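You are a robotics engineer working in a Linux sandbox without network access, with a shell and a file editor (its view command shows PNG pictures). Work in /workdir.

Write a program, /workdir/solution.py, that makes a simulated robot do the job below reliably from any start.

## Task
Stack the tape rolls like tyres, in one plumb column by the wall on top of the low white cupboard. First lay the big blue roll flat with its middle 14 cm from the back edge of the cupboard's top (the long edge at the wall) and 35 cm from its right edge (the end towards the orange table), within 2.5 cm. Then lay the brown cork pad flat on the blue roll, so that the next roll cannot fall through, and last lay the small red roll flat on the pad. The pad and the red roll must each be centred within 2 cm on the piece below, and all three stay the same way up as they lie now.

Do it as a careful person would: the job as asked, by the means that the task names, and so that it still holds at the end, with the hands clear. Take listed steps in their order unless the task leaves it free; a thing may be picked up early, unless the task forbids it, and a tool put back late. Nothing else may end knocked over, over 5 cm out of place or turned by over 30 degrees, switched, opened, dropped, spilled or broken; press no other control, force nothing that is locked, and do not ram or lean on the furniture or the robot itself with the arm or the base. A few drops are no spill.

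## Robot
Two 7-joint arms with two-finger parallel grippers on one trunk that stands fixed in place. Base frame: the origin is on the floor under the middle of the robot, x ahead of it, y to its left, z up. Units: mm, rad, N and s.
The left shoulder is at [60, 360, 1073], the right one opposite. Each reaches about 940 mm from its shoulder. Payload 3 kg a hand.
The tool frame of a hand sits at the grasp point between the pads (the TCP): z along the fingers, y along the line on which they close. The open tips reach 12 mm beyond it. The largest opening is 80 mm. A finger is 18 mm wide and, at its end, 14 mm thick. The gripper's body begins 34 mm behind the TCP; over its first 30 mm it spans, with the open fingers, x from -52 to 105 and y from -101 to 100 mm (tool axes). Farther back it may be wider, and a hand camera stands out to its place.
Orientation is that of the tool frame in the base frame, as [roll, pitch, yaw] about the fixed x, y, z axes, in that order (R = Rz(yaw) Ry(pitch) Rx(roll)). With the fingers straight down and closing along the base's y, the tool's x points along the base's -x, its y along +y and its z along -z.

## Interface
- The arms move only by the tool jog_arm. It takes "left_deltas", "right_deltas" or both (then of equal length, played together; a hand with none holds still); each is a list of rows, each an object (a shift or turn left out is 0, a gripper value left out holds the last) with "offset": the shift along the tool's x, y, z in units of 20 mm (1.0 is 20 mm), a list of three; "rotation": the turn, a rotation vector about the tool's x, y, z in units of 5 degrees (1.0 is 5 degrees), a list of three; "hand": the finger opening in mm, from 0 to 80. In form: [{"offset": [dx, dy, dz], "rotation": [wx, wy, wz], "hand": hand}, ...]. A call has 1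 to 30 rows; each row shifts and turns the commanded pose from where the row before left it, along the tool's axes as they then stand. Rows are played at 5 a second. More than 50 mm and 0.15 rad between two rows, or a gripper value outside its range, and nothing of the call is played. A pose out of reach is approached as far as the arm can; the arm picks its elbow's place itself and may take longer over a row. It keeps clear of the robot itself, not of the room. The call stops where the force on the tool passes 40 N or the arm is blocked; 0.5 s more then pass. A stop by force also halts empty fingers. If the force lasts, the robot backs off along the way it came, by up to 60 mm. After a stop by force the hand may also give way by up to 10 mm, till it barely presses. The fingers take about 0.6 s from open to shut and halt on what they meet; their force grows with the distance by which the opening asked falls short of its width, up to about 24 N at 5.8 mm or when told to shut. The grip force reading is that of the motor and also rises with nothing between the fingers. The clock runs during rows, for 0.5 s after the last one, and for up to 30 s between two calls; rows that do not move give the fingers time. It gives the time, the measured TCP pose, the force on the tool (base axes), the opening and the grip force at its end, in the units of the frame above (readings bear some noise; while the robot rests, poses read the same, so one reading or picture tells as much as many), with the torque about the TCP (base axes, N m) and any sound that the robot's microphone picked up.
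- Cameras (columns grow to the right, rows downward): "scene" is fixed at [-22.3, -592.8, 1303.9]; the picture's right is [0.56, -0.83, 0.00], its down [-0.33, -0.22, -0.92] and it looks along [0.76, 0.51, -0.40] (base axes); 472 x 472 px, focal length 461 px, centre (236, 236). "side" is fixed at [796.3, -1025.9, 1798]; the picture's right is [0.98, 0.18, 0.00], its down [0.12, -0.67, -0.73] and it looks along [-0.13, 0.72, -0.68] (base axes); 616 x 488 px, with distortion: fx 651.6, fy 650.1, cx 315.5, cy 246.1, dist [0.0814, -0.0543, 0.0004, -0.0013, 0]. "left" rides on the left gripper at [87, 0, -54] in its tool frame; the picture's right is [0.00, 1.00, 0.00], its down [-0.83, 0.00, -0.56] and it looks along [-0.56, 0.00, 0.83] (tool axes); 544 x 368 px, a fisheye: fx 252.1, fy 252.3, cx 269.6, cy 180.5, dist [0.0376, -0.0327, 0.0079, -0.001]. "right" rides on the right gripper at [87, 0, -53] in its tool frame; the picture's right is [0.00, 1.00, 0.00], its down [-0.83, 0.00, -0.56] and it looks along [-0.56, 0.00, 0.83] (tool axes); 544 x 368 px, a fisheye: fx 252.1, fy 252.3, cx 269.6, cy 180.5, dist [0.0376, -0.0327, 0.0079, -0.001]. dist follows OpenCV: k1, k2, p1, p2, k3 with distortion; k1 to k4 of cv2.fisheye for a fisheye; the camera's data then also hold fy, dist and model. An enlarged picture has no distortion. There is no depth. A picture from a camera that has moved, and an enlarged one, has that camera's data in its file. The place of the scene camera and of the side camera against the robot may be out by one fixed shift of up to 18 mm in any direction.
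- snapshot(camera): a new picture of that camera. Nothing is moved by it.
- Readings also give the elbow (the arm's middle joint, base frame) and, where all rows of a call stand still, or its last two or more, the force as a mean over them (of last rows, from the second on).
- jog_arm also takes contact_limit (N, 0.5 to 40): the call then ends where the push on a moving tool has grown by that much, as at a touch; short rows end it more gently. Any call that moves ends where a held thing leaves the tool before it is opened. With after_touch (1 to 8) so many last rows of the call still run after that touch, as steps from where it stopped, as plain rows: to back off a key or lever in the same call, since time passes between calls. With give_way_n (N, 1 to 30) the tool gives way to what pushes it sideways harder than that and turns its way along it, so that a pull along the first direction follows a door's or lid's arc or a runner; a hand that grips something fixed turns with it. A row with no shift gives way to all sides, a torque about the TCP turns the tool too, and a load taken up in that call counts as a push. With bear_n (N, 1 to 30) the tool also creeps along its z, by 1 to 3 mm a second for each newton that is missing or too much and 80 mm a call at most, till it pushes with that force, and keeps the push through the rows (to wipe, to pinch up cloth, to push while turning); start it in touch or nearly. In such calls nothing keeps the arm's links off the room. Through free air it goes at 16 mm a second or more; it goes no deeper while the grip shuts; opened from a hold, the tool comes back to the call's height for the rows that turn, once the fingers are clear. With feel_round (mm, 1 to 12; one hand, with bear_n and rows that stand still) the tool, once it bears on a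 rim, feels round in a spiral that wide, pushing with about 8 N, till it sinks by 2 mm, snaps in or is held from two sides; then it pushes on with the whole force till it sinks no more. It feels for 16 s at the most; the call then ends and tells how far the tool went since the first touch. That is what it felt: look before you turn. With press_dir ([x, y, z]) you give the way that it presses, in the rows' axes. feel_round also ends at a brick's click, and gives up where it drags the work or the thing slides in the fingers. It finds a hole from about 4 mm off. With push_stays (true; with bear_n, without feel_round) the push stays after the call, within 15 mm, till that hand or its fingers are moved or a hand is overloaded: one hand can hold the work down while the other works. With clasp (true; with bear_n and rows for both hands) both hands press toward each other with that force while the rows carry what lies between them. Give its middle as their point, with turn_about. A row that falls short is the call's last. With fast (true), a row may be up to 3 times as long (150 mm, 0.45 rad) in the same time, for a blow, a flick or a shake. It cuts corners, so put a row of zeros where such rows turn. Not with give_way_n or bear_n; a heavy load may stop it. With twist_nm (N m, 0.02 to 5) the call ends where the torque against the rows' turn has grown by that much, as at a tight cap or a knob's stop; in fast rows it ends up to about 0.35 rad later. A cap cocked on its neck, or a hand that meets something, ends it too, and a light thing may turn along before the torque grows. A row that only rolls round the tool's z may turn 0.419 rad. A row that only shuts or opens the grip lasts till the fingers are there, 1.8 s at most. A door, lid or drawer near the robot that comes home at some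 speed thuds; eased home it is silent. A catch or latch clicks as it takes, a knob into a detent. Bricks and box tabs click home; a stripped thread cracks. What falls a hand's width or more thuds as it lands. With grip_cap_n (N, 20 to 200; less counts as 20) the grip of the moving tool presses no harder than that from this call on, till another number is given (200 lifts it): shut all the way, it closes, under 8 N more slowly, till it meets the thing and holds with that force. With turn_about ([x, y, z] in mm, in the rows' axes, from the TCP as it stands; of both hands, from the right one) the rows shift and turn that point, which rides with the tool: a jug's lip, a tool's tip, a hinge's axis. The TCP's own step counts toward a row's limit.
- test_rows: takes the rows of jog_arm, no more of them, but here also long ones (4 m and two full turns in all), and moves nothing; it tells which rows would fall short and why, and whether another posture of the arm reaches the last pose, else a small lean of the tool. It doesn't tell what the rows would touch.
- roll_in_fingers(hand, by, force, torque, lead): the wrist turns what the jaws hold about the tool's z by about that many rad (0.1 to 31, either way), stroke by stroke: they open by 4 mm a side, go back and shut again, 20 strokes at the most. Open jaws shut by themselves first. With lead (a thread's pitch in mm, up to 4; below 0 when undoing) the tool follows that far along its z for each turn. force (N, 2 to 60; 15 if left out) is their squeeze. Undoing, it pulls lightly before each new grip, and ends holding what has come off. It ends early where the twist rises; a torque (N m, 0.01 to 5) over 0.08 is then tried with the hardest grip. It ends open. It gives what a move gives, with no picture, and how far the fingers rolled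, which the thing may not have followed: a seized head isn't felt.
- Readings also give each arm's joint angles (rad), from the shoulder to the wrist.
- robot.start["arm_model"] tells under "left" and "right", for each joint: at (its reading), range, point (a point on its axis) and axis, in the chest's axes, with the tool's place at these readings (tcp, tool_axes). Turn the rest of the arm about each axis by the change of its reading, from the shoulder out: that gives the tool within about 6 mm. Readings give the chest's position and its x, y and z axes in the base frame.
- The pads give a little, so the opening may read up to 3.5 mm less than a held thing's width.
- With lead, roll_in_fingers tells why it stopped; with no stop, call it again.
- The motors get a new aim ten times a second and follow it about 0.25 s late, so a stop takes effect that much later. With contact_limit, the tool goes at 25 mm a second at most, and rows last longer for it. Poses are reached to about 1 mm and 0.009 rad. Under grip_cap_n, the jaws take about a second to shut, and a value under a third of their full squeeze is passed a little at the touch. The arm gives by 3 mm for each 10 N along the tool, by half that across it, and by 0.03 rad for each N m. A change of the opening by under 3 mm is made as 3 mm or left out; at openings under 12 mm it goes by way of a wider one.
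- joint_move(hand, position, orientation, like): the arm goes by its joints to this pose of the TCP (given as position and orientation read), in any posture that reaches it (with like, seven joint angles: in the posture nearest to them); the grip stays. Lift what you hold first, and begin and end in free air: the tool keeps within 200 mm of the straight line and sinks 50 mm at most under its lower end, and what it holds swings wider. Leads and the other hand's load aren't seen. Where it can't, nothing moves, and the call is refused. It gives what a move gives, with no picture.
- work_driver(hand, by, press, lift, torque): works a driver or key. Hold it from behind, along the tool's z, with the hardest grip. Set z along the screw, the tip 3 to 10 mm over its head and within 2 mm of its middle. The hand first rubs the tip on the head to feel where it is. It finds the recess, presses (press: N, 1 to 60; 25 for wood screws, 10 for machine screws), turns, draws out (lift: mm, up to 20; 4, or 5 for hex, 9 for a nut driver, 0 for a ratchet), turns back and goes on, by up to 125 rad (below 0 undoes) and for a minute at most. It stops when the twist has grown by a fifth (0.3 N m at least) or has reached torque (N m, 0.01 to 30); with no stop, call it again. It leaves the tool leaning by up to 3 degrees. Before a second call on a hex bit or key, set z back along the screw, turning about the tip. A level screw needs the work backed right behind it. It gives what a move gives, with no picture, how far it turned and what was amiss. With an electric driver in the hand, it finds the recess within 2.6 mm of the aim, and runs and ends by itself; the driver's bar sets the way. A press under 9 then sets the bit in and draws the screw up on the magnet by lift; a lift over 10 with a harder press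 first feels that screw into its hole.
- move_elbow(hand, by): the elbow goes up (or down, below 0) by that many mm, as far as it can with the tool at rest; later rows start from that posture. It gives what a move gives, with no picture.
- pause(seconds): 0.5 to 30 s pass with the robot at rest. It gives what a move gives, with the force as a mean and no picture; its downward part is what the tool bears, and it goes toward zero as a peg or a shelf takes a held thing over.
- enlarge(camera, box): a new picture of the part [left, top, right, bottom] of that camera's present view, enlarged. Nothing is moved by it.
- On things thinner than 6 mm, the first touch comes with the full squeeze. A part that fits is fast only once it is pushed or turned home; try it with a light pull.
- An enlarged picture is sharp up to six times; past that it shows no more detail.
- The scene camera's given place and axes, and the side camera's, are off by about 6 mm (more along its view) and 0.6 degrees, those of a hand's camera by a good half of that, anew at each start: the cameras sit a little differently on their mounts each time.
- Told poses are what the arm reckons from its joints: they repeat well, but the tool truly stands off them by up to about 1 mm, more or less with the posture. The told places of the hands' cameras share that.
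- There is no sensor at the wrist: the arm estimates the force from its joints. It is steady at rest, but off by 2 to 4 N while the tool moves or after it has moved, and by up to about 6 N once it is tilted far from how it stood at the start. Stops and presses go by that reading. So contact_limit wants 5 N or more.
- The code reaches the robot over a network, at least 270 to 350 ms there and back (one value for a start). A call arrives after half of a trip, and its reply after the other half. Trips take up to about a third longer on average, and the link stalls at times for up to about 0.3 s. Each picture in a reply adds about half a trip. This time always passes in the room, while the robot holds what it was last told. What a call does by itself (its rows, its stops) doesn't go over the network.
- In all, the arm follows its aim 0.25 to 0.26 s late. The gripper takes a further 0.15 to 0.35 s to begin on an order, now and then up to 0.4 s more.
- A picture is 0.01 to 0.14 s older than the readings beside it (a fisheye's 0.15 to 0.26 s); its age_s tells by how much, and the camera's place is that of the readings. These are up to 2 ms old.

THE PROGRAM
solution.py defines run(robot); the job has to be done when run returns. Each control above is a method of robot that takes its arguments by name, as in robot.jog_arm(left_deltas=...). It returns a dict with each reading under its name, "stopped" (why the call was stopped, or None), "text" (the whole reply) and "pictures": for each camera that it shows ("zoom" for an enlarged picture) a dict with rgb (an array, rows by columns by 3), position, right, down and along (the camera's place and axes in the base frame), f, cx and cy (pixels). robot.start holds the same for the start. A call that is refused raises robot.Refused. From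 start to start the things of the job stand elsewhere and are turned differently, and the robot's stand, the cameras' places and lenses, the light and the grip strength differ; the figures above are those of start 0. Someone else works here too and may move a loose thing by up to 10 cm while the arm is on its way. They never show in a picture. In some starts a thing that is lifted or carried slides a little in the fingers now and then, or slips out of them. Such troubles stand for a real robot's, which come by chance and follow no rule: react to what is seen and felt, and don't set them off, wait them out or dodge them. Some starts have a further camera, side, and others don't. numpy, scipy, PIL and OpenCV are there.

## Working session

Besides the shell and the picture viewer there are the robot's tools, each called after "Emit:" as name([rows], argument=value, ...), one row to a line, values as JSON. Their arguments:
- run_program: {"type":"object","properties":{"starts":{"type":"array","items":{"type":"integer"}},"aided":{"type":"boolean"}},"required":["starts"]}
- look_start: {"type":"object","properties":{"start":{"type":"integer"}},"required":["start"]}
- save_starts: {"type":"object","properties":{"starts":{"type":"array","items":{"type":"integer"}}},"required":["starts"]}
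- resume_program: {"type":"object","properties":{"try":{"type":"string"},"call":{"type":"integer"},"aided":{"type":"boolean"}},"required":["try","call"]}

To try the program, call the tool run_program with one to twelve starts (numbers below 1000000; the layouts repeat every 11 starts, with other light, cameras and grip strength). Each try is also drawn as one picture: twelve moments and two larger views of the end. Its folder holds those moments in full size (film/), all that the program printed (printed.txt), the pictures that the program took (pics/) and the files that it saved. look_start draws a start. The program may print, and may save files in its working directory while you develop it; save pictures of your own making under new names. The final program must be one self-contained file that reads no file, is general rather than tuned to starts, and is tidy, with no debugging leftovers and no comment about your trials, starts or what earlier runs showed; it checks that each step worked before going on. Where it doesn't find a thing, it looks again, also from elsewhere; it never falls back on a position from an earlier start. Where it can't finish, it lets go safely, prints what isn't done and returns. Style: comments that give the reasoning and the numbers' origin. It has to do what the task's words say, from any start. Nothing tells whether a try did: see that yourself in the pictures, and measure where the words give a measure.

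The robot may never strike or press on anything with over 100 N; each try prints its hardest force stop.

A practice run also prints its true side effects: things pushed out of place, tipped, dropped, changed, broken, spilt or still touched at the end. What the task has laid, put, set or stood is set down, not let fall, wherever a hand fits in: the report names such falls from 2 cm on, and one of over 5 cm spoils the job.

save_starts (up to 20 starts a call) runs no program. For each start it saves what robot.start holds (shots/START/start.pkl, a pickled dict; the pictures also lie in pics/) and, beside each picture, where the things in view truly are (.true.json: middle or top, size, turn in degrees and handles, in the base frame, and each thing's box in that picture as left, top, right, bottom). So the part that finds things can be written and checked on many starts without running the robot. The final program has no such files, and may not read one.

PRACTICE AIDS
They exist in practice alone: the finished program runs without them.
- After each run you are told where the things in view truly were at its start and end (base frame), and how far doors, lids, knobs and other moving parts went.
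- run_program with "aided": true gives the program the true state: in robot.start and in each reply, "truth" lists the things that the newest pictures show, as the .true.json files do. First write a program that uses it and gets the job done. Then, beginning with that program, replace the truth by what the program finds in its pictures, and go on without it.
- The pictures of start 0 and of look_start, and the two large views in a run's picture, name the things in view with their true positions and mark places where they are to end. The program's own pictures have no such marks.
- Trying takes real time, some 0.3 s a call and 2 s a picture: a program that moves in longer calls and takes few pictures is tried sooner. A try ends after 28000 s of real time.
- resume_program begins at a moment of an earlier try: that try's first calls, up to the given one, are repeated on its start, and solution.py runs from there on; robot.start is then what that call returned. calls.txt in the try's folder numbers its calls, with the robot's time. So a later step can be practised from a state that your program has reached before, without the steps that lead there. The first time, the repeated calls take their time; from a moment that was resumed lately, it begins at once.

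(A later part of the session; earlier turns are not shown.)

```bash
cd /workdir; cat -n dev/src.py | sed -n 1,420p
```

```text
     1	"""Stack the blue roll, the cork pad and the red roll in one column on the white cupboard.
     2	
     3	The right arm does the work, guided by its hand camera; the left arm is drawn back out of the way.
     4	The program goes round one loop: look at the cupboard's top, work out the next step from where the
     5	pieces lie now, do that step. A piece that slipped or was moved is thus simply found and taken again.
     6	
     7	Lengths are in mm, angles in rad; a pose is a 4 x 4 matrix in the base frame.
     8	"""
     9	import collections
    10	import contextlib
    11	import itertools
    12	
    13	import cv2
    14	import numpy as np
    15	from scipy import ndimage
    16	from scipy.optimize import least_squares
    17	from scipy.spatial.transform import Rotation
    18	
    19	# From the task: the column's middle, measured from the back and the right edge of the top.
    20	FROM_BACK, FROM_RIGHT = 140.0, 350.0
    21	# The task allows 25 mm for the blue roll and 20 mm above it; the edges are measured to 7 mm and the
    22	# pieces to 3. A piece that is already covered may be off by half as much again before it is redone.
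    23	PLACE_TOLERANCE, CENTRE_TOLERANCE = 11.0, 9.0
    24	MOST_STEPS = 16  # three are needed; the others are for slips and for pieces in the way
    25	
    26	
    27	class GiveUp(Exception):
    28	    """The job can't be taken further; the text says why."""
    29	
    30	
    31	# ---------------------------------------------------------------------------------------- geometry
    32	
    33	UP = np.array([0.0, 0.0, 1.0])
    34	
    35	
    36	def unit(vectors):
    37	    return vectors / np.linalg.norm(vectors, axis=-1, keepdims=True)
    38	
    39	
    40	def pose(position=(0, 0, 0), turn=(0, 0, 0)):
    41	    """A pose from a position and a rotation vector or matrix."""
    42	    frame = np.eye(4)
    43	    frame[:3, 3] = position
    44	    frame[:3, :3] = turn if np.ndim(turn) == 2 else cv2.Rodrigues(np.array(turn, float))[0]
    45	    return frame
    46	
    47	
    48	def apply(frame, points):
    49	    return points @ frame[:3, :3].T + frame[:3, 3]
    50	
    51	
    52	def within(frame, points):
    53	    """The points in the frame's own coordinates."""
    54	    return (points - frame[:3, 3]) @ frame[:3, :3]
    55	
    56	
    57	def nudged(frame, shift=(0, 0, 0), turn=(0, 0, 0)):
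    58	    """The pose shifted, and turned about its own origin, along the base axes."""
    59	    return pose(frame[:3, 3] + shift, pose(turn=turn)[:3, :3] @ frame[:3, :3])
    60	
    61	
    62	def difference(start, end):
    63	    """The shift and turn that nudge one pose into the other."""
    64	    return end[:3, 3] - start[:3, 3], Rotation.from_matrix(end[:3, :3] @ start[:3, :3].T).as_rotvec()
    65	
    66	
    67	def near(one, other, distance, angle):
    68	    shift, turn = difference(one, other)
    69	    return np.linalg.norm(shift) < distance and np.linalg.norm(turn) < angle
    70	
    71	
    72	def line(corners, step):
    73	    """Poses at most one step, and 0.11 rad, apart along straight legs; without the first corner."""
    74	    poses = []
    75	    for start, end in zip(corners, corners[1:]):
    76	        shift, turn = difference(start, end)
    77	        count = int(np.ceil(max(np.linalg.norm(shift) / step, np.linalg.norm(turn) / 0.11) - 1e-6))
    78	        poses += [nudged(start, shift * k / count, turn * k / count) for k in range(1, count + 1)]
    79	    return poses
    80	
    81	
    82	def tilt(frame):
    83	    return np.arccos(np.clip(frame[2, 2], -1, 1))
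    84	
    85	
    86	def levelled(frame):
    87	    """The pose after the least turn that makes its z axis plumb."""
    88	    axis = np.cross(frame[:3, 2], UP)
    89	    return nudged(frame, turn=axis * tilt(frame) / max(np.linalg.norm(axis), 1e-9))
    90	
    91	
    92	def apart(one, other):
    93	    """The distance of two points as seen from above."""
    94	    return np.linalg.norm((one - other)[..., :2], axis=-1)
    95	
    96	
    97	def circle(radius, z, count=48):
    98	    angles = np.arange(count) * 2 * np.pi / count
    99	    return np.column_stack([radius * np.cos(angles), radius * np.sin(angles), np.full(count, z)])
   100	
   101	
   102	def lattice(xs, ys, zs):
   103	    return np.array(list(itertools.product(xs, ys, zs)), float)
   104	
   105	
   106	def plane(frame, xs, ys):
   107	    """A grid of points in the frame's xy plane, indexed [x, y]."""
   108	    return apply(frame, np.dstack([*np.meshgrid(xs, ys, indexing="ij"), np.zeros((len(xs), len(ys)))]))
   109	
   110	
   111	# ---------------------------------------------------------------------------------------- the hand
   112	
   113	SHOULDER = np.array([60.0, -360.0, 1073.0])  # the right one
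   114	FULL_OPENING = 80.0
   115	TIP_ROOM = 5.0  # between the fingertips and what a piece lies on; heights are measured to 2 mm
   116	
   117	
   118	def hand_pose(position, heading=0.0, lean=0.0):
   119	    """Fingers down and camera towards the robot, then leant about the closing line, then turned."""
   120	    return pose(position, Rotation.from_euler("yz", (np.pi + lean, heading)).as_matrix())
   121	
   122	
   123	def tip_depth(lean):
   124	    """How far the fingertips (12 mm past the TCP, 18 mm wide) reach below the TCP."""
   125	    return 12 * np.cos(lean) + 9 * abs(np.sin(lean))
   126	
   127	
   128	def hand_boxes(opening):
   129	    """The hand as boxes (low corner, high corner) in the tool frame, by the robot's description."""
   130	    y = opening / 2
   131	    finger = np.array([[(-9, y, -14), (9, y + 14, 12)], [(-12, y, -34), (12, y + 30, -14)]])
   132	    body, camera = [(-52, -101, -110), (45, 101, -34)], [(45, -30, -110), (105, 30, -34)]
   133	    wrist = [(-62, -62, -300), (62, 62, -110)]
   134	    return np.array([*finger, *np.sort(finger * (1, -1, 1), axis=1), body, camera, wrist], float)
   135	
   136	
   137	def hand_corners(tool, opening=FULL_OPENING):
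   138	    return apply(tool, np.vstack([lattice(*box.T) for box in hand_boxes(opening)]))
   139	
   140	
   141	def hand_clearance(tool, opening, points):
   142	    boxes, points = hand_boxes(opening)[:, :, None], within(tool, points)
   143	    outside = np.maximum(np.maximum(boxes[:, 0] - points, points - boxes[:, 1]), 0)
   144	    return np.linalg.norm(outside, axis=2).min(initial=np.inf)
   145	
   146	
   147	def strain(tool):
   148	    """A cost for poses near the limits of the arm; infinite for those surely beyond them.
   149	
   150	    At the height of a cupboard the wrist, 210 mm behind the TCP, can be 285 to 800 mm from the
   151	    shoulder, and the last joint is mid-range when the camera side points at the shoulder."""
   152	    out = (apply(tool, -210 * UP) - SHOULDER)[:2]
   153	    radius = np.linalg.norm(out)
   154	    twist = np.arccos(np.clip(unit(-tool[:2, 0]) @ out / radius, -1, 1))
   155	    if not 270 < radius < 830 or twist > 2.0:
   156	        return np.inf
   157	    return max(315 - radius, radius - 770, 0) / 15 + twist ** 2 / 2
   158	
   159	
   160	# -------------------------------------------------------------------------------------- the pieces
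   161	
   162	
   163	class Piece:
   164	    """One of the three things to stack. Its frame sits in its middle, with z up.
   165	
   166	    hues, saturation: its colour against a white top, in degrees and 0 to 1;
   167	    edge_bias: by how many pixels that colour ends short of the true outline;
   168	    core: for a roll, the radius at which the coloured tape starts on its cardboard core;
   169	    opening: of the fingers as they go round it; width: what the fingers read when they hold it."""
   170	
   171	    def __init__(self, name, size, hues, saturation, edge_bias, opening, width, core=0.0):
   172	        self.name, self.hues, self.saturation, self.edge_bias = name, hues, saturation, edge_bias
   173	        self.opening, self.width, self.core = opening, width, core
   174	        self.half = x, y, z = np.array(size) / 2
   175	        self.height = 2 * z
   176	        # corners span the convex outline; skin covers the surface closely enough to stop a finger.
   177	        if core:
   178	            self.radius, self.wall = x, (x + core - 3) / 2  # the cardboard is 3 mm thick
   179	            self.corners = np.vstack([circle(x, z), circle(x, -z)])
   180	            self.skin = np.vstack([self.corners, circle(x, 0), circle(core - 3, z), circle((x + core) / 2, z)])
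   181	        else:
   182	            self.radius = np.hypot(x, y)
   183	            self.corners = np.vstack([lattice((a - x, x - a), (b - y, y - b), (c - z, z - c))
   184	                                      for a, b, c in 1.5 * (1 - np.eye(3))])  # the edges are bevelled
   185	            self.skin = lattice(np.linspace(-x, x, 12), np.linspace(-y, y, 10), (-z, z))
   186	
   187	    def clearance(self, where, points):
   188	        """From the piece to the nearest of the points; below 0 by as much as one lies inside it."""
   189	        points = np.abs(within(where, points))
   190	        if self.core:
   191	            points[:, 0], points[:, 1] = np.hypot(points[:, 0], points[:, 1]), 0
   192	        beyond = points - self.half
   193	        return np.min(np.linalg.norm(np.maximum(beyond, 0), axis=1) + np.minimum(beyond.max(1), 0), initial=np.inf)
   194	
   195	    def foot(self, where):
   196	        return apply(where, self.corners)[:, 2].min()
   197	
   198	    def crown(self, where):
   199	        return apply(where, self.corners)[:, 2].max()
   200	
   201	    def grips(self):
   202	        """(cost, hand pose in the piece's frame) for the ways to take it; plumb, deep and central is best."""
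   203	        headings = np.arange(24) * np.pi / 12
   204	        if not self.core:  # across its short side, which alone fits the hand
   205	            spots = [(abs(x) / 8, x, 0, heading) for x in (0, -10, 10, -20, 20) for heading in (0, np.pi)]
   206	        elif 2 * self.radius < FULL_OPENING:  # round the outside
   207	            spots = [(0, 0, 0, heading) for heading in headings]
   208	        else:  # by its wall, one finger in the hole
   209	            spots = [(0, -r * np.sin(heading), r * np.cos(heading), heading)
   210	                     for heading in headings for r in (self.wall, -self.wall)]
   211	        for (cost, x, y, heading), lean, rise in itertools.product(spots, (0, -0.2, 0.2, -0.4, 0.4), (0, 4)):
   212	            z = TIP_ROOM + rise + tip_depth(lean) - self.half[2]
   213	            yield cost + 6 * abs(lean) + rise, hand_pose((x, y, z), heading, lean)
   214	
   215	    def presses(self):
   216	        """The same for the ways to set the shut fingertips on its top face."""
   217	        spots = circle(self.wall, 0, 8) if self.core else lattice((0, -25, 25), (0, -20, 20), [0])
   218	        for (x, y, _), heading, lean in itertools.product(spots, np.arange(12) * np.pi / 6, (0, -0.3, 0.3)):
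   219	            yield np.hypot(x, y) / 10 + 6 * abs(lean), hand_pose((x, y, self.half[2] + tip_depth(lean)), heading, lean)
   220	
   221	
   222	# Sizes, colours and widths are measured on the things themselves.
   223	BLUE = Piece("blue roll", (112, 112, 25), (200, 250), 0.27, 0.6, opening=44, width=17.5, core=41.4)
   224	PAD = Piece("cork pad", (90, 70, 18), (17, 42), 0.34, 1.4, opening=80, width=69.5)
   225	RED = Piece("red roll", (62, 62, 19), (-30, 14), 0.27, 0.5, opening=80, width=61.0, core=20.1)
   226	PIECES = (BLUE, PAD, RED)  # from the bottom of the column up
   227	
   228	
   229	# ---------------------------------------------------------------------------------------- pictures
   230	
   231	
   232	def told_place(picture):
   233	    return pose(picture["position"], np.column_stack([picture["right"], picture["down"], picture["along"]]))
   234	
   235	
   236	class Camera:
   237	    """The fisheye on the hand. Its mount is its pose in the tool frame."""
   238	
   239	    # The middles of the black pads of the open fingers, as the camera sees them, in the tool frame.
   240	    MARKS = np.array([(-1.6, -45.65, 4.1), (-1.6, 45.65, 4.1)])
   241	
   242	    def __init__(self, picture, tool):
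   243	        self.told_mount = self.mount = np.linalg.inv(tool) @ told_place(picture)
   244	        self.focal = np.array([picture["f"], picture["fy"]])
   245	        self.centre = np.array([picture["cx"], picture["cy"]])
   246	        self.terms = np.append(picture["dist"][::-1], 1.0)
   247	        rows, columns = picture["rgb"].shape[:2]
   248	        spots = (np.dstack(np.meshgrid(np.arange(columns), np.arange(rows))) - self.centre) / self.focal
   249	        radius = np.linalg.norm(spots, axis=2) + 1e-9
   250	        table = np.linspace(0, 1.4, 1400)
   251	        angle = np.interp(radius, self.bend(table), table)
   252	        self.rays = np.dstack([spots * (np.sin(angle) / radius)[..., None], np.cos(angle)])
   253	
   254	    def bend(self, angle):
   255	        return angle * np.polyval(self.terms, angle ** 2)
   256	
   257	    def pixels(self, place, points):
   258	        points = within(place, points)
   259	        radius = np.hypot(points[..., 0], points[..., 1]) + 1e-9
   260	        angle = np.minimum(np.arctan2(radius, points[..., 2]), 1.4)
   261	        return points[..., :2] * (self.bend(angle) / radius)[..., None] * self.focal + self.centre
   262	
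   263	    def calibrate(self, pictures):
   264	        """Correct the mount by where the open fingers show; False if they don't stand out.
   265	
   266	        The told mount is off by some 3 mm and 0.004 rad an axis, and the pad leaves only 5 mm a side.
   267	        The fingers stay put while the room moves, so the lightest of all pictures sets them off best."""
   268	        greys = [cv2.GaussianBlur(picture["rgb"].max(2).astype(np.float32), (0, 0), 1) for picture in pictures]
   269	        lightest = np.max([grey / np.median(grey[100:330, 150:400]) for grey in greys], axis=0)
   270	        marks, areas = [], []
   271	        for x, y in self.pixels(self.told_mount, self.MARKS).astype(int) - 50:
   272	            window = lightest[y:y + 100, x:x + 100]
   273	            dark = ndimage.binary_opening(window < np.percentile(window, (6, 60)).mean(), np.ones((7, 7)))
   274	            count, _, stats, middles = cv2.connectedComponentsWithStats(dark.astype(np.uint8))
   275	            if count < 2:
   276	                return False
   277	            largest = 1 + np.argmax(stats[1:, cv2.CC_STAT_AREA])
   278	            marks.append(middles[largest] + (x, y))
   279	            areas.append(stats[largest, cv2.CC_STAT_AREA])
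   280	        if min(areas) < 1000 or max(areas) > 1.08 * min(areas):  # clean pads are alike, near 1550 pixels
   281	            return False
   282	
   283	        def mount(change):
   284	            return nudged(self.told_mount, 3.0 * change[:3], 0.004 * change[3:])
   285	
   286	        def misses(change):  # the marks are good to half a pixel
   287	            return np.append((self.pixels(mount(change), self.MARKS) - marks) / 0.5, change)
   288	
   289	        self.mount = mount(least_squares(misses, np.zeros(6)).x)
   290	        return True
   291	
   292	
   293	class View:
   294	    """One picture: each pixel's ray, whether it shows the room (clear), and the pieces' colour masks."""
   295	
   296	    def __init__(self, camera, picture, opening):
   297	        tool = told_place(picture) @ np.linalg.inv(camera.told_mount)
   298	        self.camera, self.place = camera, tool @ camera.mount
   299	        self.eye = self.place[:3, 3]
   300	        self.rays = camera.rays @ self.place[:3, :3].T
   301	
   302	        # The image circle ends 1.07 rad off the axis; the hand's body fills the rays that run flatter
   303	        # than 1 in 3 across the tool.
   304	        in_tool = camera.rays @ camera.mount[:3, :3].T
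   305	        hidden = np.uint8((camera.rays[..., 2] < np.cos(1.07)) | (in_tool[..., 0] < -3 * in_tool[..., 2]))
   306	        hidden[[0, -1]] = hidden[:, [0, -1]] = 1
   307	        for finger in hand_boxes(opening)[:4].reshape(2, 4, 3):
   308	            corners = np.vstack([lattice(*finger[:2].T), lattice(*finger[2:].T)])
   309	            cv2.fillConvexPoly(hidden, cv2.convexHull(np.int32(self.pixels(apply(tool, corners)))), 1)
   310	        self.clear = cv2.dilate(hidden, np.ones((9, 9), np.uint8)) == 0
   311	
   312	        # The top and the walls are white, so the pale part of the picture tells the colour cast.
   313	        rgb = cv2.GaussianBlur(picture["rgb"].astype(np.float32), (0, 0), 0.7)
   314	        room = rgb[self.clear]
   315	        pale = room[(room.min(1) > 0.7 * room.max(1)) & (room.max(1) >= np.percentile(room.max(1), 40))]
   316	        white = np.median(pale, axis=0) if len(pale) > 500 else room.mean()
   317	        hue, self.saturation, self.value = cv2.split(cv2.cvtColor(rgb / white, cv2.COLOR_RGB2HSV))
   318	        hue = (hue + 60) % 360 - 60
   319	        self.masks, square = {}, np.ones((3, 3))
   320	        for piece in PIECES:
   321	            mask = (hue > piece.hues[0]) & (hue < piece.hues[1]) & (self.saturation > piece.saturation)
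   322	            mask &= self.value > 0.08  # black has no hue to speak of
   323	            self.masks[piece] = ndimage.binary_opening(ndimage.binary_closing(mask, square), square)
   324	
   325	    def pixels(self, points):
   326	        return self.camera.pixels(self.place, points)
   327	
   328	    def sample(self, image, points):
   329	        """The image's values at a grid of points in the room; NaN where they aren't in sight."""
   330	        spots = self.pixels(points).astype(np.float32)
   331	        image = np.where(self.clear, image, np.nan).astype(np.float32)
   332	        return cv2.remap(image, spots[..., 0], spots[..., 1], cv2.INTER_LINEAR, borderValue=np.nan)
   333	
   334	    def outside(self, corners, rays):
   335	        """By how many pixels each ray passes outside the outline of a convex body."""
   336	        towards = unit(corners - self.eye)
   337	        axis = unit(towards.mean(0))
   338	        across = unit(np.cross(axis, self.place[:3, 1]))
   339	        flat = towards @ np.column_stack([across, np.cross(axis, across)]) / (towards @ axis)[:, None]
   340	        ring = towards[cv2.convexHull(flat.astype(np.float32), returnPoints=False)[:, 0]]
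   341	        return (rays @ unit(np.cross(np.roll(ring, -1, axis=0), ring)).T).max(-1) * self.camera.focal[0]
   342	
   343	    def off_colour(self, piece, where, rays):
   344	        """The same for the coloured part of a piece, which leaves out a roll's core and hole."""
   345	        off = self.outside(apply(where, piece.corners), rays)
   346	        if piece.core:
   347	            off = np.maximum(off, -self.outside(apply(where, circle(piece.core, piece.half[2])), rays))
   348	        return off
   349	
   350	    def around(self, piece, where, margin):
   351	        towards = where[:3, 3] - self.eye
   352	        sine = min((piece.radius + margin) / np.linalg.norm(towards), 0.95)
   353	        return self.clear & (self.rays @ unit(towards) > np.sqrt(1 - sine ** 2))
   354	
   355	    def hide(self, piece, where, part=None):
   356	        """Blank out a piece that is found, or a part of it, so that it isn't taken for another's outline."""
   357	        region = self.around(piece, where, 15)
   358	        corners = apply(where, piece.corners if part is None else part)
   359	        self.clear[region] = self.outside(corners, self.rays[region]) > 3.5
   360	
   361	    def edge_rays(self, piece, where):
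   362	        mask = self.masks[piece]
   363	        rays = self.rays[mask & ~ndimage.binary_erosion(mask) & self.around(piece, where, 25)]
   364	        return rays[::len(rays) // 250 + 1]
   365	
   366	    def agreement(self, piece, where):
   367	        """How many pixels (of every fourth) speak for the piece being there, and how many against."""
   368	        region = self.around(piece, where, 15)
   369	        region[::2] = region[:, ::2] = False
   370	        seen = self.masks[piece][region]
   371	        bare = ~np.any([mask[region] for mask in self.masks.values()], axis=0)
   372	        off = self.off_colour(piece, where, self.rays[region])
   373	        return np.sum(seen & (off < 1)), np.sum(seen & (off >= 1) | bare & (off < -1 - piece.edge_bias))
   374	
   375	    def guesses(self, piece, levels):
   376	        """A rough pose for each patch of the piece's colour that is about its size, were it lying at
   377	        one of these heights. Without heights, the patch's apparent size gives its distance."""
   378	        mask = self.masks[piece] & self.clear
   379	        labels, count = ndimage.label(ndimage.binary_dilation(mask, iterations=2))
   380	        for label in range(1, count + 1):
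   381	            rays = self.rays[mask & (labels == label)]
   382	            if len(rays) < 60 or rays[:, 2].max() > -0.2:
   383	                continue
   384	            rays = rays[::len(rays) // 400 + 1]
   385	            distance = piece.radius / np.sin(np.arccos((rays @ rays.T).min()) / 2)
   386	            for z in [level + piece.half[2] for level in levels] or [self.eye[2] + rays[:, 2].mean() * distance]:
   387	                spots = self.eye + rays * ((z - self.eye[2]) / rays[:, 2:])
   388	                middle, (length, width), degrees = cv2.minAreaRect(spots[:, :2].astype(np.float32))
   389	                if 1.0 < max(length, width) / piece.half[0] < 3.6:
   390	                    heading = 0 if piece.core else np.radians(degrees + 90 * (width > length))
   391	                    yield pose((*middle, z), heading * UP)
   392	
   393	
   394	def fit(piece, views, guess, lean=False, height_spread=30.0):
   395	    """The pose near the guess at which the piece's outline best meets the edges of its colour.
   396	
   397	    Gauss-Newton steps; edge points count less the farther off they lie, on a scale that shrinks to a
   398	    pixel. A wide first scale mends a poor guess and a narrow one keeps a good guess from being drawn
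   399	    to other things, so both are tried. The spreads say how far the pose may stray from the guess."""
   400	    edges = [(view, view.edge_rays(piece, guess)) for view in views]
   401	
   402	    def misses(change):
   403	        where = nudged(guess, change[:3], change[3:])
   404	        return np.concatenate([view.off_colour(piece, where, rays) for view, rays in edges]) + piece.edge_bias
   405	
   406	    tilt_spread, turn_spread = 0.5 if lean else 1e-4, 1e-4 if piece.core else 1.0
   407	    prior = np.diag(1 / np.square([50, 50, height_spread, tilt_spread, tilt_spread, turn_spread]))
   408	    pixels_per_mm = max(view.camera.focal[0] / np.linalg.norm(view.eye - guess[:3, 3]) for view in views)
   409	
   410	    def settle(reach):
   411	        change = np.zeros(6)
   412	        for scale in [*np.geomspace(reach * pixels_per_mm, 1.5, 16), 1.5, 1.5]:
   413	            miss = misses(change)
   414	            slope = np.column_stack([(misses(change + step) - miss) / step.sum()
   415	                                     for step in np.diag(np.repeat((0.3, 0.006), 3))])
   416	            weighted = slope.T * (scale / (scale ** 2 + miss ** 2)) ** 2 / 2
   417	            step = np.linalg.solve(weighted @ slope + prior, weighted @ miss + prior @ change)
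   418	            change -= step / max(1, np.linalg.norm(step[:3]) / 20, np.linalg.norm(step[3:]) / 0.3)
   419	        return change
   420	
```

```bash
cd /workdir; cat -n dev/src.py | sed -n 420,760p
```

```text
   420	
   421	    change = max(map(settle, (4, 30)), key=lambda tried: np.sum(1 / (4 + misses(tried) ** 2)))
   422	    return nudged(guess, change[:3], change[3:])
   423	
   424	
   425	def match(piece, views, where):
   426	    """0 to 1; the right pose gives over 0.9, the wooden stamp and the blue paper under 0.7."""
   427	    hits, misses = np.sum([view.agreement(piece, where) for view in views], axis=0)
   428	    return hits / (hits + misses + 5)
   429	
   430	
   431	GOOD_MATCH = 0.8
   432	
   433	
   434	def locate(piece, views, levels=(), hints=()):
   435	    """The piece's pose, or None. It may lie at one of the levels, or near one of the hinted poses."""
   436	    best, best_match = None, 0.0
   437	    for guess in itertools.chain(hints, *(view.guesses(piece, levels) for view in views)):
   438	        flat = fit(piece, views, levelled(guess))
   439	        leaning = fit(piece, views, guess if tilt(guess) > 0.05 else flat, lean=True)
   440	        # A tilt is believed from what the distance lets one tell: 0.06 rad close up, 0.16 from afar.
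   441	        unsure = 0.02 + min(np.linalg.norm(view.eye - flat[:3, 3]) for view in views) / 3000
   442	        for where in [flat, leaning] if tilt(leaning) > unsure else [flat]:
   443	            if (score := match(piece, views, where)) >= best_match:
   444	                best, best_match = where, score
   445	        if best_match > 0.93:
   446	            break
   447	    return best if best_match > GOOD_MATCH else None
   448	
   449	
   450	# ------------------------------------------------------------------------------ the cupboard's top
   451	
   452	STEP = 2.0  # between the lines that are tried as edges
   453	
   454	
   455	def line_profile(views, frame, span, blur, order, share):
   456	    """For the lines x = 0, STEP, ... of the frame: the derivative of log brightness across the line
   457	    that at least this share of the span of y shows. Things on the top are too short to count."""
   458	    points = plane(frame, np.arange(0, 800, STEP), np.arange(*span, 2 * STEP))
   459	    profiles = np.full((len(views), len(points)), np.nan)
   460	    for view, profile in zip(views, profiles):
   461	        image = cv2.blur(view.sample(np.log(view.value + 0.02), points), (5, 1))
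   462	        image = ndimage.gaussian_filter1d(image, blur / STEP, axis=0, order=order) * (blur / STEP) ** order
   463	        image, counts = np.sort(image, axis=1), np.isfinite(image).sum(1)  # NaN sorts last
   464	        rows = np.flatnonzero(counts > 0.4 * image.shape[1])
   465	        low, high = (image[rows, (counts[rows] * part).astype(int)] for part in (1 - share, share))
   466	        profile[rows] = np.maximum(low, 0) + np.minimum(high, 0)
   467	    return np.ma.median(np.ma.masked_invalid(profiles), axis=0).filled(0)
   468	
   469	
   470	def free_edge(views, frame, span):
   471	    """How far along x the top ends in a sharp step, or NaN.
   472	
   473	    True edges give 0.04 and more, shadows under 0.015, and a seam just inside an edge less than half
   474	    of what the edge does."""
   475	    strength = np.abs(line_profile(views, frame, span, 2.5, 1, 0.72))
   476	    if strength.max() < 0.022:
   477	        return np.nan
   478	    first = np.argmax(strength >= 0.022)
   479	    first += np.argmax(strength[first:first + 15] > strength[first:first + 15].max() / 2)
   480	    return STEP * (first + np.argmax(strength[first:first + 4]))
   481	
   482	
   483	def sharpness(views, frame, span):
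   484	    """How crisp the lines within 300 mm along x are; greatest when the frame is square to them."""
   485	    return np.sum(line_profile(views, frame, span, 2.5, 1, 0.72)[:int(300 / STEP)] ** 2)
   486	
   487	
   488	def wall_line(views, frame, span):
   489	    """How dark the darkest line is, and how far along x. White meets white at the wall, with no step,
   490	    but the corner lies in shade: it gives 0.014 and more, the bare top 0.002."""
   491	    darkness = line_profile(views, frame, span, 6.0, 2, 0.5)
   492	    return darkness.max(), STEP * np.argmax(darkness)
   493	
   494	
   495	class Top:
   496	    """The cupboard's top. Its frame sits at the back right corner, x into the wall, y to the left."""
   497	
   498	    def __init__(self, frame, depth, length):
   499	        self.frame, self.depth, self.length, self.level = frame, depth, length, frame[2, 3]
   500	
   501	    @classmethod
   502	    def find(cls, views, inside):
   503	        """The top whose surface holds the point inside, or None."""
   504	        frame = pose(inside)
   505	        # The broad shade at the wall gives the heading roughly, the sharp lines at the front finely.
   506	        frame = max((nudged(frame, turn=turn * UP) for turn in np.radians(np.arange(-20, 21, 2))),
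   507	                    key=lambda tried: wall_line(views, tried, (-250, 250))[0])
   508	        frame = max((nudged(frame, turn=turn * UP) for turn in np.radians(np.arange(-2.4, 2.5, 0.4))),
   509	                    key=lambda tried: sharpness(views, nudged(tried, turn=np.pi * UP), (-250, 250)))
   510	        back = wall_line(views, frame, (-250, 250))[1]
   511	        left = free_edge(views, nudged(frame, turn=np.pi / 2 * UP), (20 - back, 330 - back))
   512	        right = free_edge(views, nudged(frame, turn=-np.pi / 2 * UP), (back - 330, back - 20))
   513	        if not left + right > FROM_RIGHT + BLUE.radius:
   514	            return None
   515	        front = free_edge(views, nudged(frame, turn=np.pi * UP), (max(-left, -250), min(right, 250)))
   516	        darkness, back = wall_line(views, frame, (20 - right, left - 20))
   517	        back -= 2  # the shade is deepest in the gap just behind the edge
   518	        if darkness < 0.008 or not FROM_BACK + BLUE.radius < back + front < left + right:
   519	            return None
   520	        return cls(frame @ pose((back, -right, 0)), back + front, left + right)
   521	
   522	    def point(self, from_back, from_right, above=0.0):
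   523	        return apply(self.frame, np.array([-from_back, from_right, above]))
   524	
   525	    def inset(self, points):
   526	        """How far inside the outline the points lie."""
   527	        x, y, _ = within(self.frame, points).T
   528	        return np.min([-x, self.depth + x, y, self.length - y], axis=0)
   529	
   530	    def wall_gap(self, tool):
   531	        """Between the hand and the wall, less 6 mm for the error in the back edge."""
   532	        return -within(self.frame, hand_corners(tool))[:, 0].max() - 6
   533	
   534	    def off_wall(self, tool):
   535	        """The pose, drawn back if the hand would come too near the wall, as it may while it turns."""
   536	        return nudged(tool, self.frame[:3, 0] * min(self.wall_gap(tool) - 3, 0))
   537	
   538	    def bystanders(self, views):
   539	        """Points that fill the other things on the top; the pieces must be hidden in the views.
   540	
   541	        What all views show as coloured or dark at the top's level is a thing's foot. If single views
   542	        show more beside it, the thing stands up, and it is as high as all views still agree on it."""
   543	        cells = plane(self.frame, np.arange(8 - self.depth, -8, 4), np.arange(8, self.length - 8, 4))
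   544	        images = [np.where(view.value < 0.3, 1, view.saturation) for view in views]
   545	
   546	        def votes(height):
   547	            """Where all views show a thing, and where they disagree; pale plywood has a saturation of 0.2."""
   548	            samples = np.array([view.sample(image, cells + height * UP) for view, image in zip(views, images)])
   549	            thing, bare = np.sum(samples > 0.15, axis=0), np.any(samples < 0.1, axis=0)
   550	            return (thing > 1) & ~bare, (thing > 0) & bare
   551	
   552	        heights, square = np.arange(0, 150, 10), np.ones((3, 3))
   553	        solid, disputed = zip(*map(votes, heights))
   554	        spill = ndimage.binary_opening(disputed[0], square)
   555	        labels, count = ndimage.label(ndimage.binary_opening(solid[0], square))
   556	        points = [np.empty((0, 3))]
   557	        for label in range(1, count + 1):
   558	            foot, zs = labels == label, [4]
   559	            grown = ndimage.binary_dilation(foot, square, iterations=3)  # a tall thing gets 12 mm to spare
   560	            if np.sum(grown & spill) > 0.05 * foot.sum():
   561	                height = max(h for h, layer in zip(heights, solid) if layer[foot].any())
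   562	                foot, zs = grown, np.arange(height + 10, 0, -12)
   563	            points += [cells[::2, ::2][foot[::2, ::2]] + z * UP for z in zs]
   564	        return np.vstack(points)
   565	
   566	
   567	# ----------------------------------------------------------------------------------------- the arm
   568	
   569	
   570	class Arm:
   571	    """The right arm. Rows are relative to the commanded pose, so that pose is kept here as aim."""
   572	
   573	    def __init__(self, robot):
   574	        self.robot, self.reading = robot, robot.start
   575	        self.aim, self.asked_opening = self.measured(), None
   576	
   577	    def measured(self):
   578	        turn = Rotation.from_euler("xyz", self.reading["right_orientation"]).as_matrix()
   579	        return pose(self.reading["right_position"], turn)
   580	
   581	    @property
   582	    def opening(self):
   583	        return self.reading["right_grip_width"]
   584	
   585	    def rows(self, poses):
   586	        steps = [np.linalg.inv(start) @ end for start, end in zip([self.aim, *poses], poses)]
   587	        return [{"offset": (step[:3, 3] / 20).tolist(),
   588	                 "rotation": (Rotation.from_matrix(step[:3, :3]).as_rotvec(degrees=True) / 5).tolist()}
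   589	                for step in steps]
   590	
   591	    def can_reach(self, poses):
   592	        return "every row is in reach" in self.robot.test_rows(right_deltas=self.rows(poses))["text"]
   593	
   594	    def follow(self, poses, **options):
   595	        """Go through the poses, one a row; False if the arm was stopped or fell short."""
   596	        for first in range(0, len(poses), 30):
   597	            part = poses[first:first + 30]
   598	            self.reading = self.robot.jog_arm(right_deltas=self.rows(part), **options)
   599	            there = not self.reading["stopped"] and near(self.measured(), part[-1], 4, 0.03)
   600	            self.aim = part[-1] if there else self.measured()
   601	            if not there:
   602	                return False
   603	        return True
   604	
   605	    def move(self, target, step, **options):
   606	        return self.follow(line([self.aim, target], step), **options)
   607	
   608	    def feel(self, target):
   609	        """Creep to the target at 7.5 mm/s; True if the hand touched something on the way.
   610	
   611	        Contacts are stiff and a stop acts 0.25 s late, so only this pace keeps a touch light.
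   612	        The force reading wanders by up to 4 N, hence the limit of 6."""
   613	        self.move(target, 1.5, contact_limit=6)
   614	        return bool(self.reading["stopped"])
   615	
   616	    def set_fingers(self, opening):
   617	        if opening != self.asked_opening:
   618	            self.reading = self.robot.jog_arm(right_deltas=[{"hand": float(opening)}, {}])
   619	            self.asked_opening = opening
   620	
   621	    def holds(self, piece):
   622	        return abs(self.opening - piece.width) < 5
   623	
   624	    def upright(self, hand, target):
   625	        """Take either hand to a pose in free air, with the elbow straight above the line to it.
   626	        Left to itself the elbow creeps outwards, towards the room and the joints' limits.
   627	        Where this is refused the arm stays as it is, which does no harm."""
   628	        side = 1 if hand == "right" else -1
   629	        x, y, _ = target[:3, 3] - SHOULDER * (1, side, 1)
   630	        bearing = float(side * np.arctan2(y, x))
   631	        with contextlib.suppress(self.robot.Refused):
   632	            self.reading = self.robot.joint_move(
   633	                hand=hand, position=target[:3, 3].tolist(), like=[bearing, 0, 0, 2.0, 0, 1.2, bearing],
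   634	                orientation=Rotation.from_matrix(target[:3, :3]).as_euler("xyz").tolist())
   635	            if hand == "right":
   636	                self.aim = self.measured() if self.reading["stopped"] else target
   637	
   638	    def picture(self):
   639	        return self.robot.snapshot(camera="right")["pictures"]["right"]
   640	
   641	
   642	# ----------------------------------------------------------------------------------------- the job
   643	
   644	# The left hand waits high up before its own shoulder, where the right one never has to go.
   645	LEFT_REST = hand_pose((380, 290, 1300))
   646	# Until the cupboard is found the hand stays near the robot, above shoulder height, looking ahead.
   647	LOOK_LEAN = 0.15
   648	FIRST_LOOKS = ((370, -330, 1220), (370, -80, 1220), (470, -200, 1260), (370, -520, 1250), (370, 20, 1250))
   649	TRAVEL_HEIGHT = 150.0  # of the empty hand's TCP above the top: over the column and the stamp
   650	LOOK_GAP = 15.0  # fingertips above a piece for the last look before taking it
   651	CARRY_HEIGHT = 20.0  # low, so that a piece that slips lands flat and stays there
   652	CARRY_ROOM = 11.0  # between what is carried and anything it passes
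   653	SAG = 6.0  # more room under it, as it can slide down by up to the 13 mm that the fingers overlap it
   654	LEAST_ROOM = 3.0  # between the hand and other things when it takes or sets down a piece
   655	
   656	# The hand's pose and opening at the piece, and the piece's pose afterwards. Shut fingers drag it.
   657	Plan = collections.namedtuple("Plan", "tool opening end")
   658	
   659	
   660	class Job:
   661	    def __init__(self, robot):
   662	        self.arm = Arm(robot)
   663	        self.camera = Camera(robot.start["pictures"]["right"], self.arm.aim)
   664	        self.top = self.held = None
   665	        self.places = {}  # the pose of each piece when it was last seen
   666	        self.bystanders = np.empty((0, 3))
   667	
   668	    def do(self):
   669	        self.arm.upright("left", LEFT_REST)
   670	        self.find_top()
   671	        for _ in range(MOST_STEPS):
   672	            if not self.undone():
   673	                return
   674	            self.transfer(*self.next_step())
   675	            self.survey()
   676	        if self.undone():
   677	            raise GiveUp("too many tries went wrong")
   678	
   679	    # Looking
   680	
   681	    def close_look(self, piece):
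   682	        view = View(self.camera, self.arm.picture(), self.arm.opening)
   683	        if piece is PAD:  # the blue roll's core is as brown as cork
   684	            view.hide(BLUE, self.places[BLUE], circle(BLUE.core + 1, BLUE.half[2]))
   685	        return view
   686	
   687	    def levels(self, piece):
   688	        """The heights at which the piece may lie: on the top, or on the pieces before it."""
   689	        return list(self.top.level + np.cumsum([0] + [below.height for below in PIECES[:PIECES.index(piece)]]))
   690	
   691	    def find_top(self):
   692	        """Find the top's height from the blue roll on it, then its edges; then again from nearer."""
   693	        self.arm.set_fingers(FULL_OPENING)
   694	        pictures, calibrated = [], False
   695	        for position in FIRST_LOOKS:
   696	            self.arm.move(hand_pose(position, lean=LOOK_LEAN), 40)
   697	            pictures.append(self.arm.picture())
   698	            if len(pictures) < 2:
   699	                continue
   700	            calibrated = calibrated or self.camera.calibrate(pictures)
   701	            views = [View(self.camera, picture, FULL_OPENING) for picture in pictures]
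   702	            if not calibrated and position != FIRST_LOOKS[-1] or (blue := locate(BLUE, views)) is None:
   703	                continue
   704	            level = BLUE.foot(blue)
   705	            found = [blue] + [locate(piece, views, [level]) for piece in (PAD, RED)]
   706	            middle = np.mean([where[:2, 3] for where in found if where is not None], axis=0)
   707	            if top := Top.find(views, (*middle, level)):
   708	                self.top = top
   709	                break
   710	        else:
   711	            raise GiveUp("the blue roll or the edges of the cupboard's top are not to be seen")
   712	        views += self.survey()
   713	        level = np.median([piece.foot(where) for piece, where in self.places.items()])
   714	        self.top = Top.find(views, (*middle, level)) or self.top
   715	
   716	    def viewpoints(self):
   717	        """Two poses that show the whole top from well apart, then others for what those miss."""
   718	        usual = sorted((FROM_RIGHT + 80, FROM_RIGHT - 200),
   719	                       key=lambda from_right: apart(self.top.point(270, from_right), self.arm.aim[:3, 3]))
   720	        spots = [(270, from_right, 350) for from_right in usual]
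   721	        spots += [(240, FROM_RIGHT - 60, 260), (280, 60, 300), (290, FROM_RIGHT + 150, 300), (200, FROM_RIGHT, 220)]
   722	        return [hand_pose(self.top.point(*spot), lean=LOOK_LEAN) for spot in spots]
   723	
   724	    def survey(self):
   725	        """Find all that is on the top afresh, from further places if need be; gives the views."""
   726	        pictures = []
   727	        for viewpoint in self.viewpoints():
   728	            if self.travel(viewpoint):
   729	                self.arm.upright("right", viewpoint)
   730	            self.arm.set_fingers(FULL_OPENING)
   731	            pictures.append(self.arm.picture())
   732	            if len(pictures) < 2:
   733	                continue
   734	            views = [View(self.camera, picture, FULL_OPENING) for picture in pictures[-2:]]
   735	            missing = [piece.name for piece in reversed(PIECES) if not self.sight(piece, views)]
   736	            if not missing:
   737	                self.bystanders = self.top.bystanders(views)
   738	                return views
   739	        raise GiveUp(f"the {' and the '.join(missing)} can't be found on the cupboard")
   740	
   741	    def sight(self, piece, views):
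   742	        """Note where the views show the piece, and hide it in them; False if they don't show it."""
   743	        hints = [self.places[piece]] if piece in self.places else []
   744	        if piece is BLUE and PAD in self.places:  # under the pad it shows only as separate arcs
   745	            hints.append(pose((*self.places[PAD][:2, 3], self.top.level + BLUE.half[2])))
   746	        where = locate(piece, views, self.levels(piece), hints)
   747	        if where is None or self.top.inset(where[:3, 3]) < -10:
   748	            return False
   749	        self.places[piece] = where
   750	        for view in views:
   751	            view.hide(piece, where)
   752	        return True
   753	
   754	    # Deciding
   755	
   756	    def target(self, piece):
   757	        """Where the piece's middle belongs, given where the one below it lies now."""
   758	        if piece is BLUE:
   759	            return self.top.point(FROM_BACK, FROM_RIGHT, BLUE.half[2])
   760	        below = PIECES[PIECES.index(piece) - 1]
```

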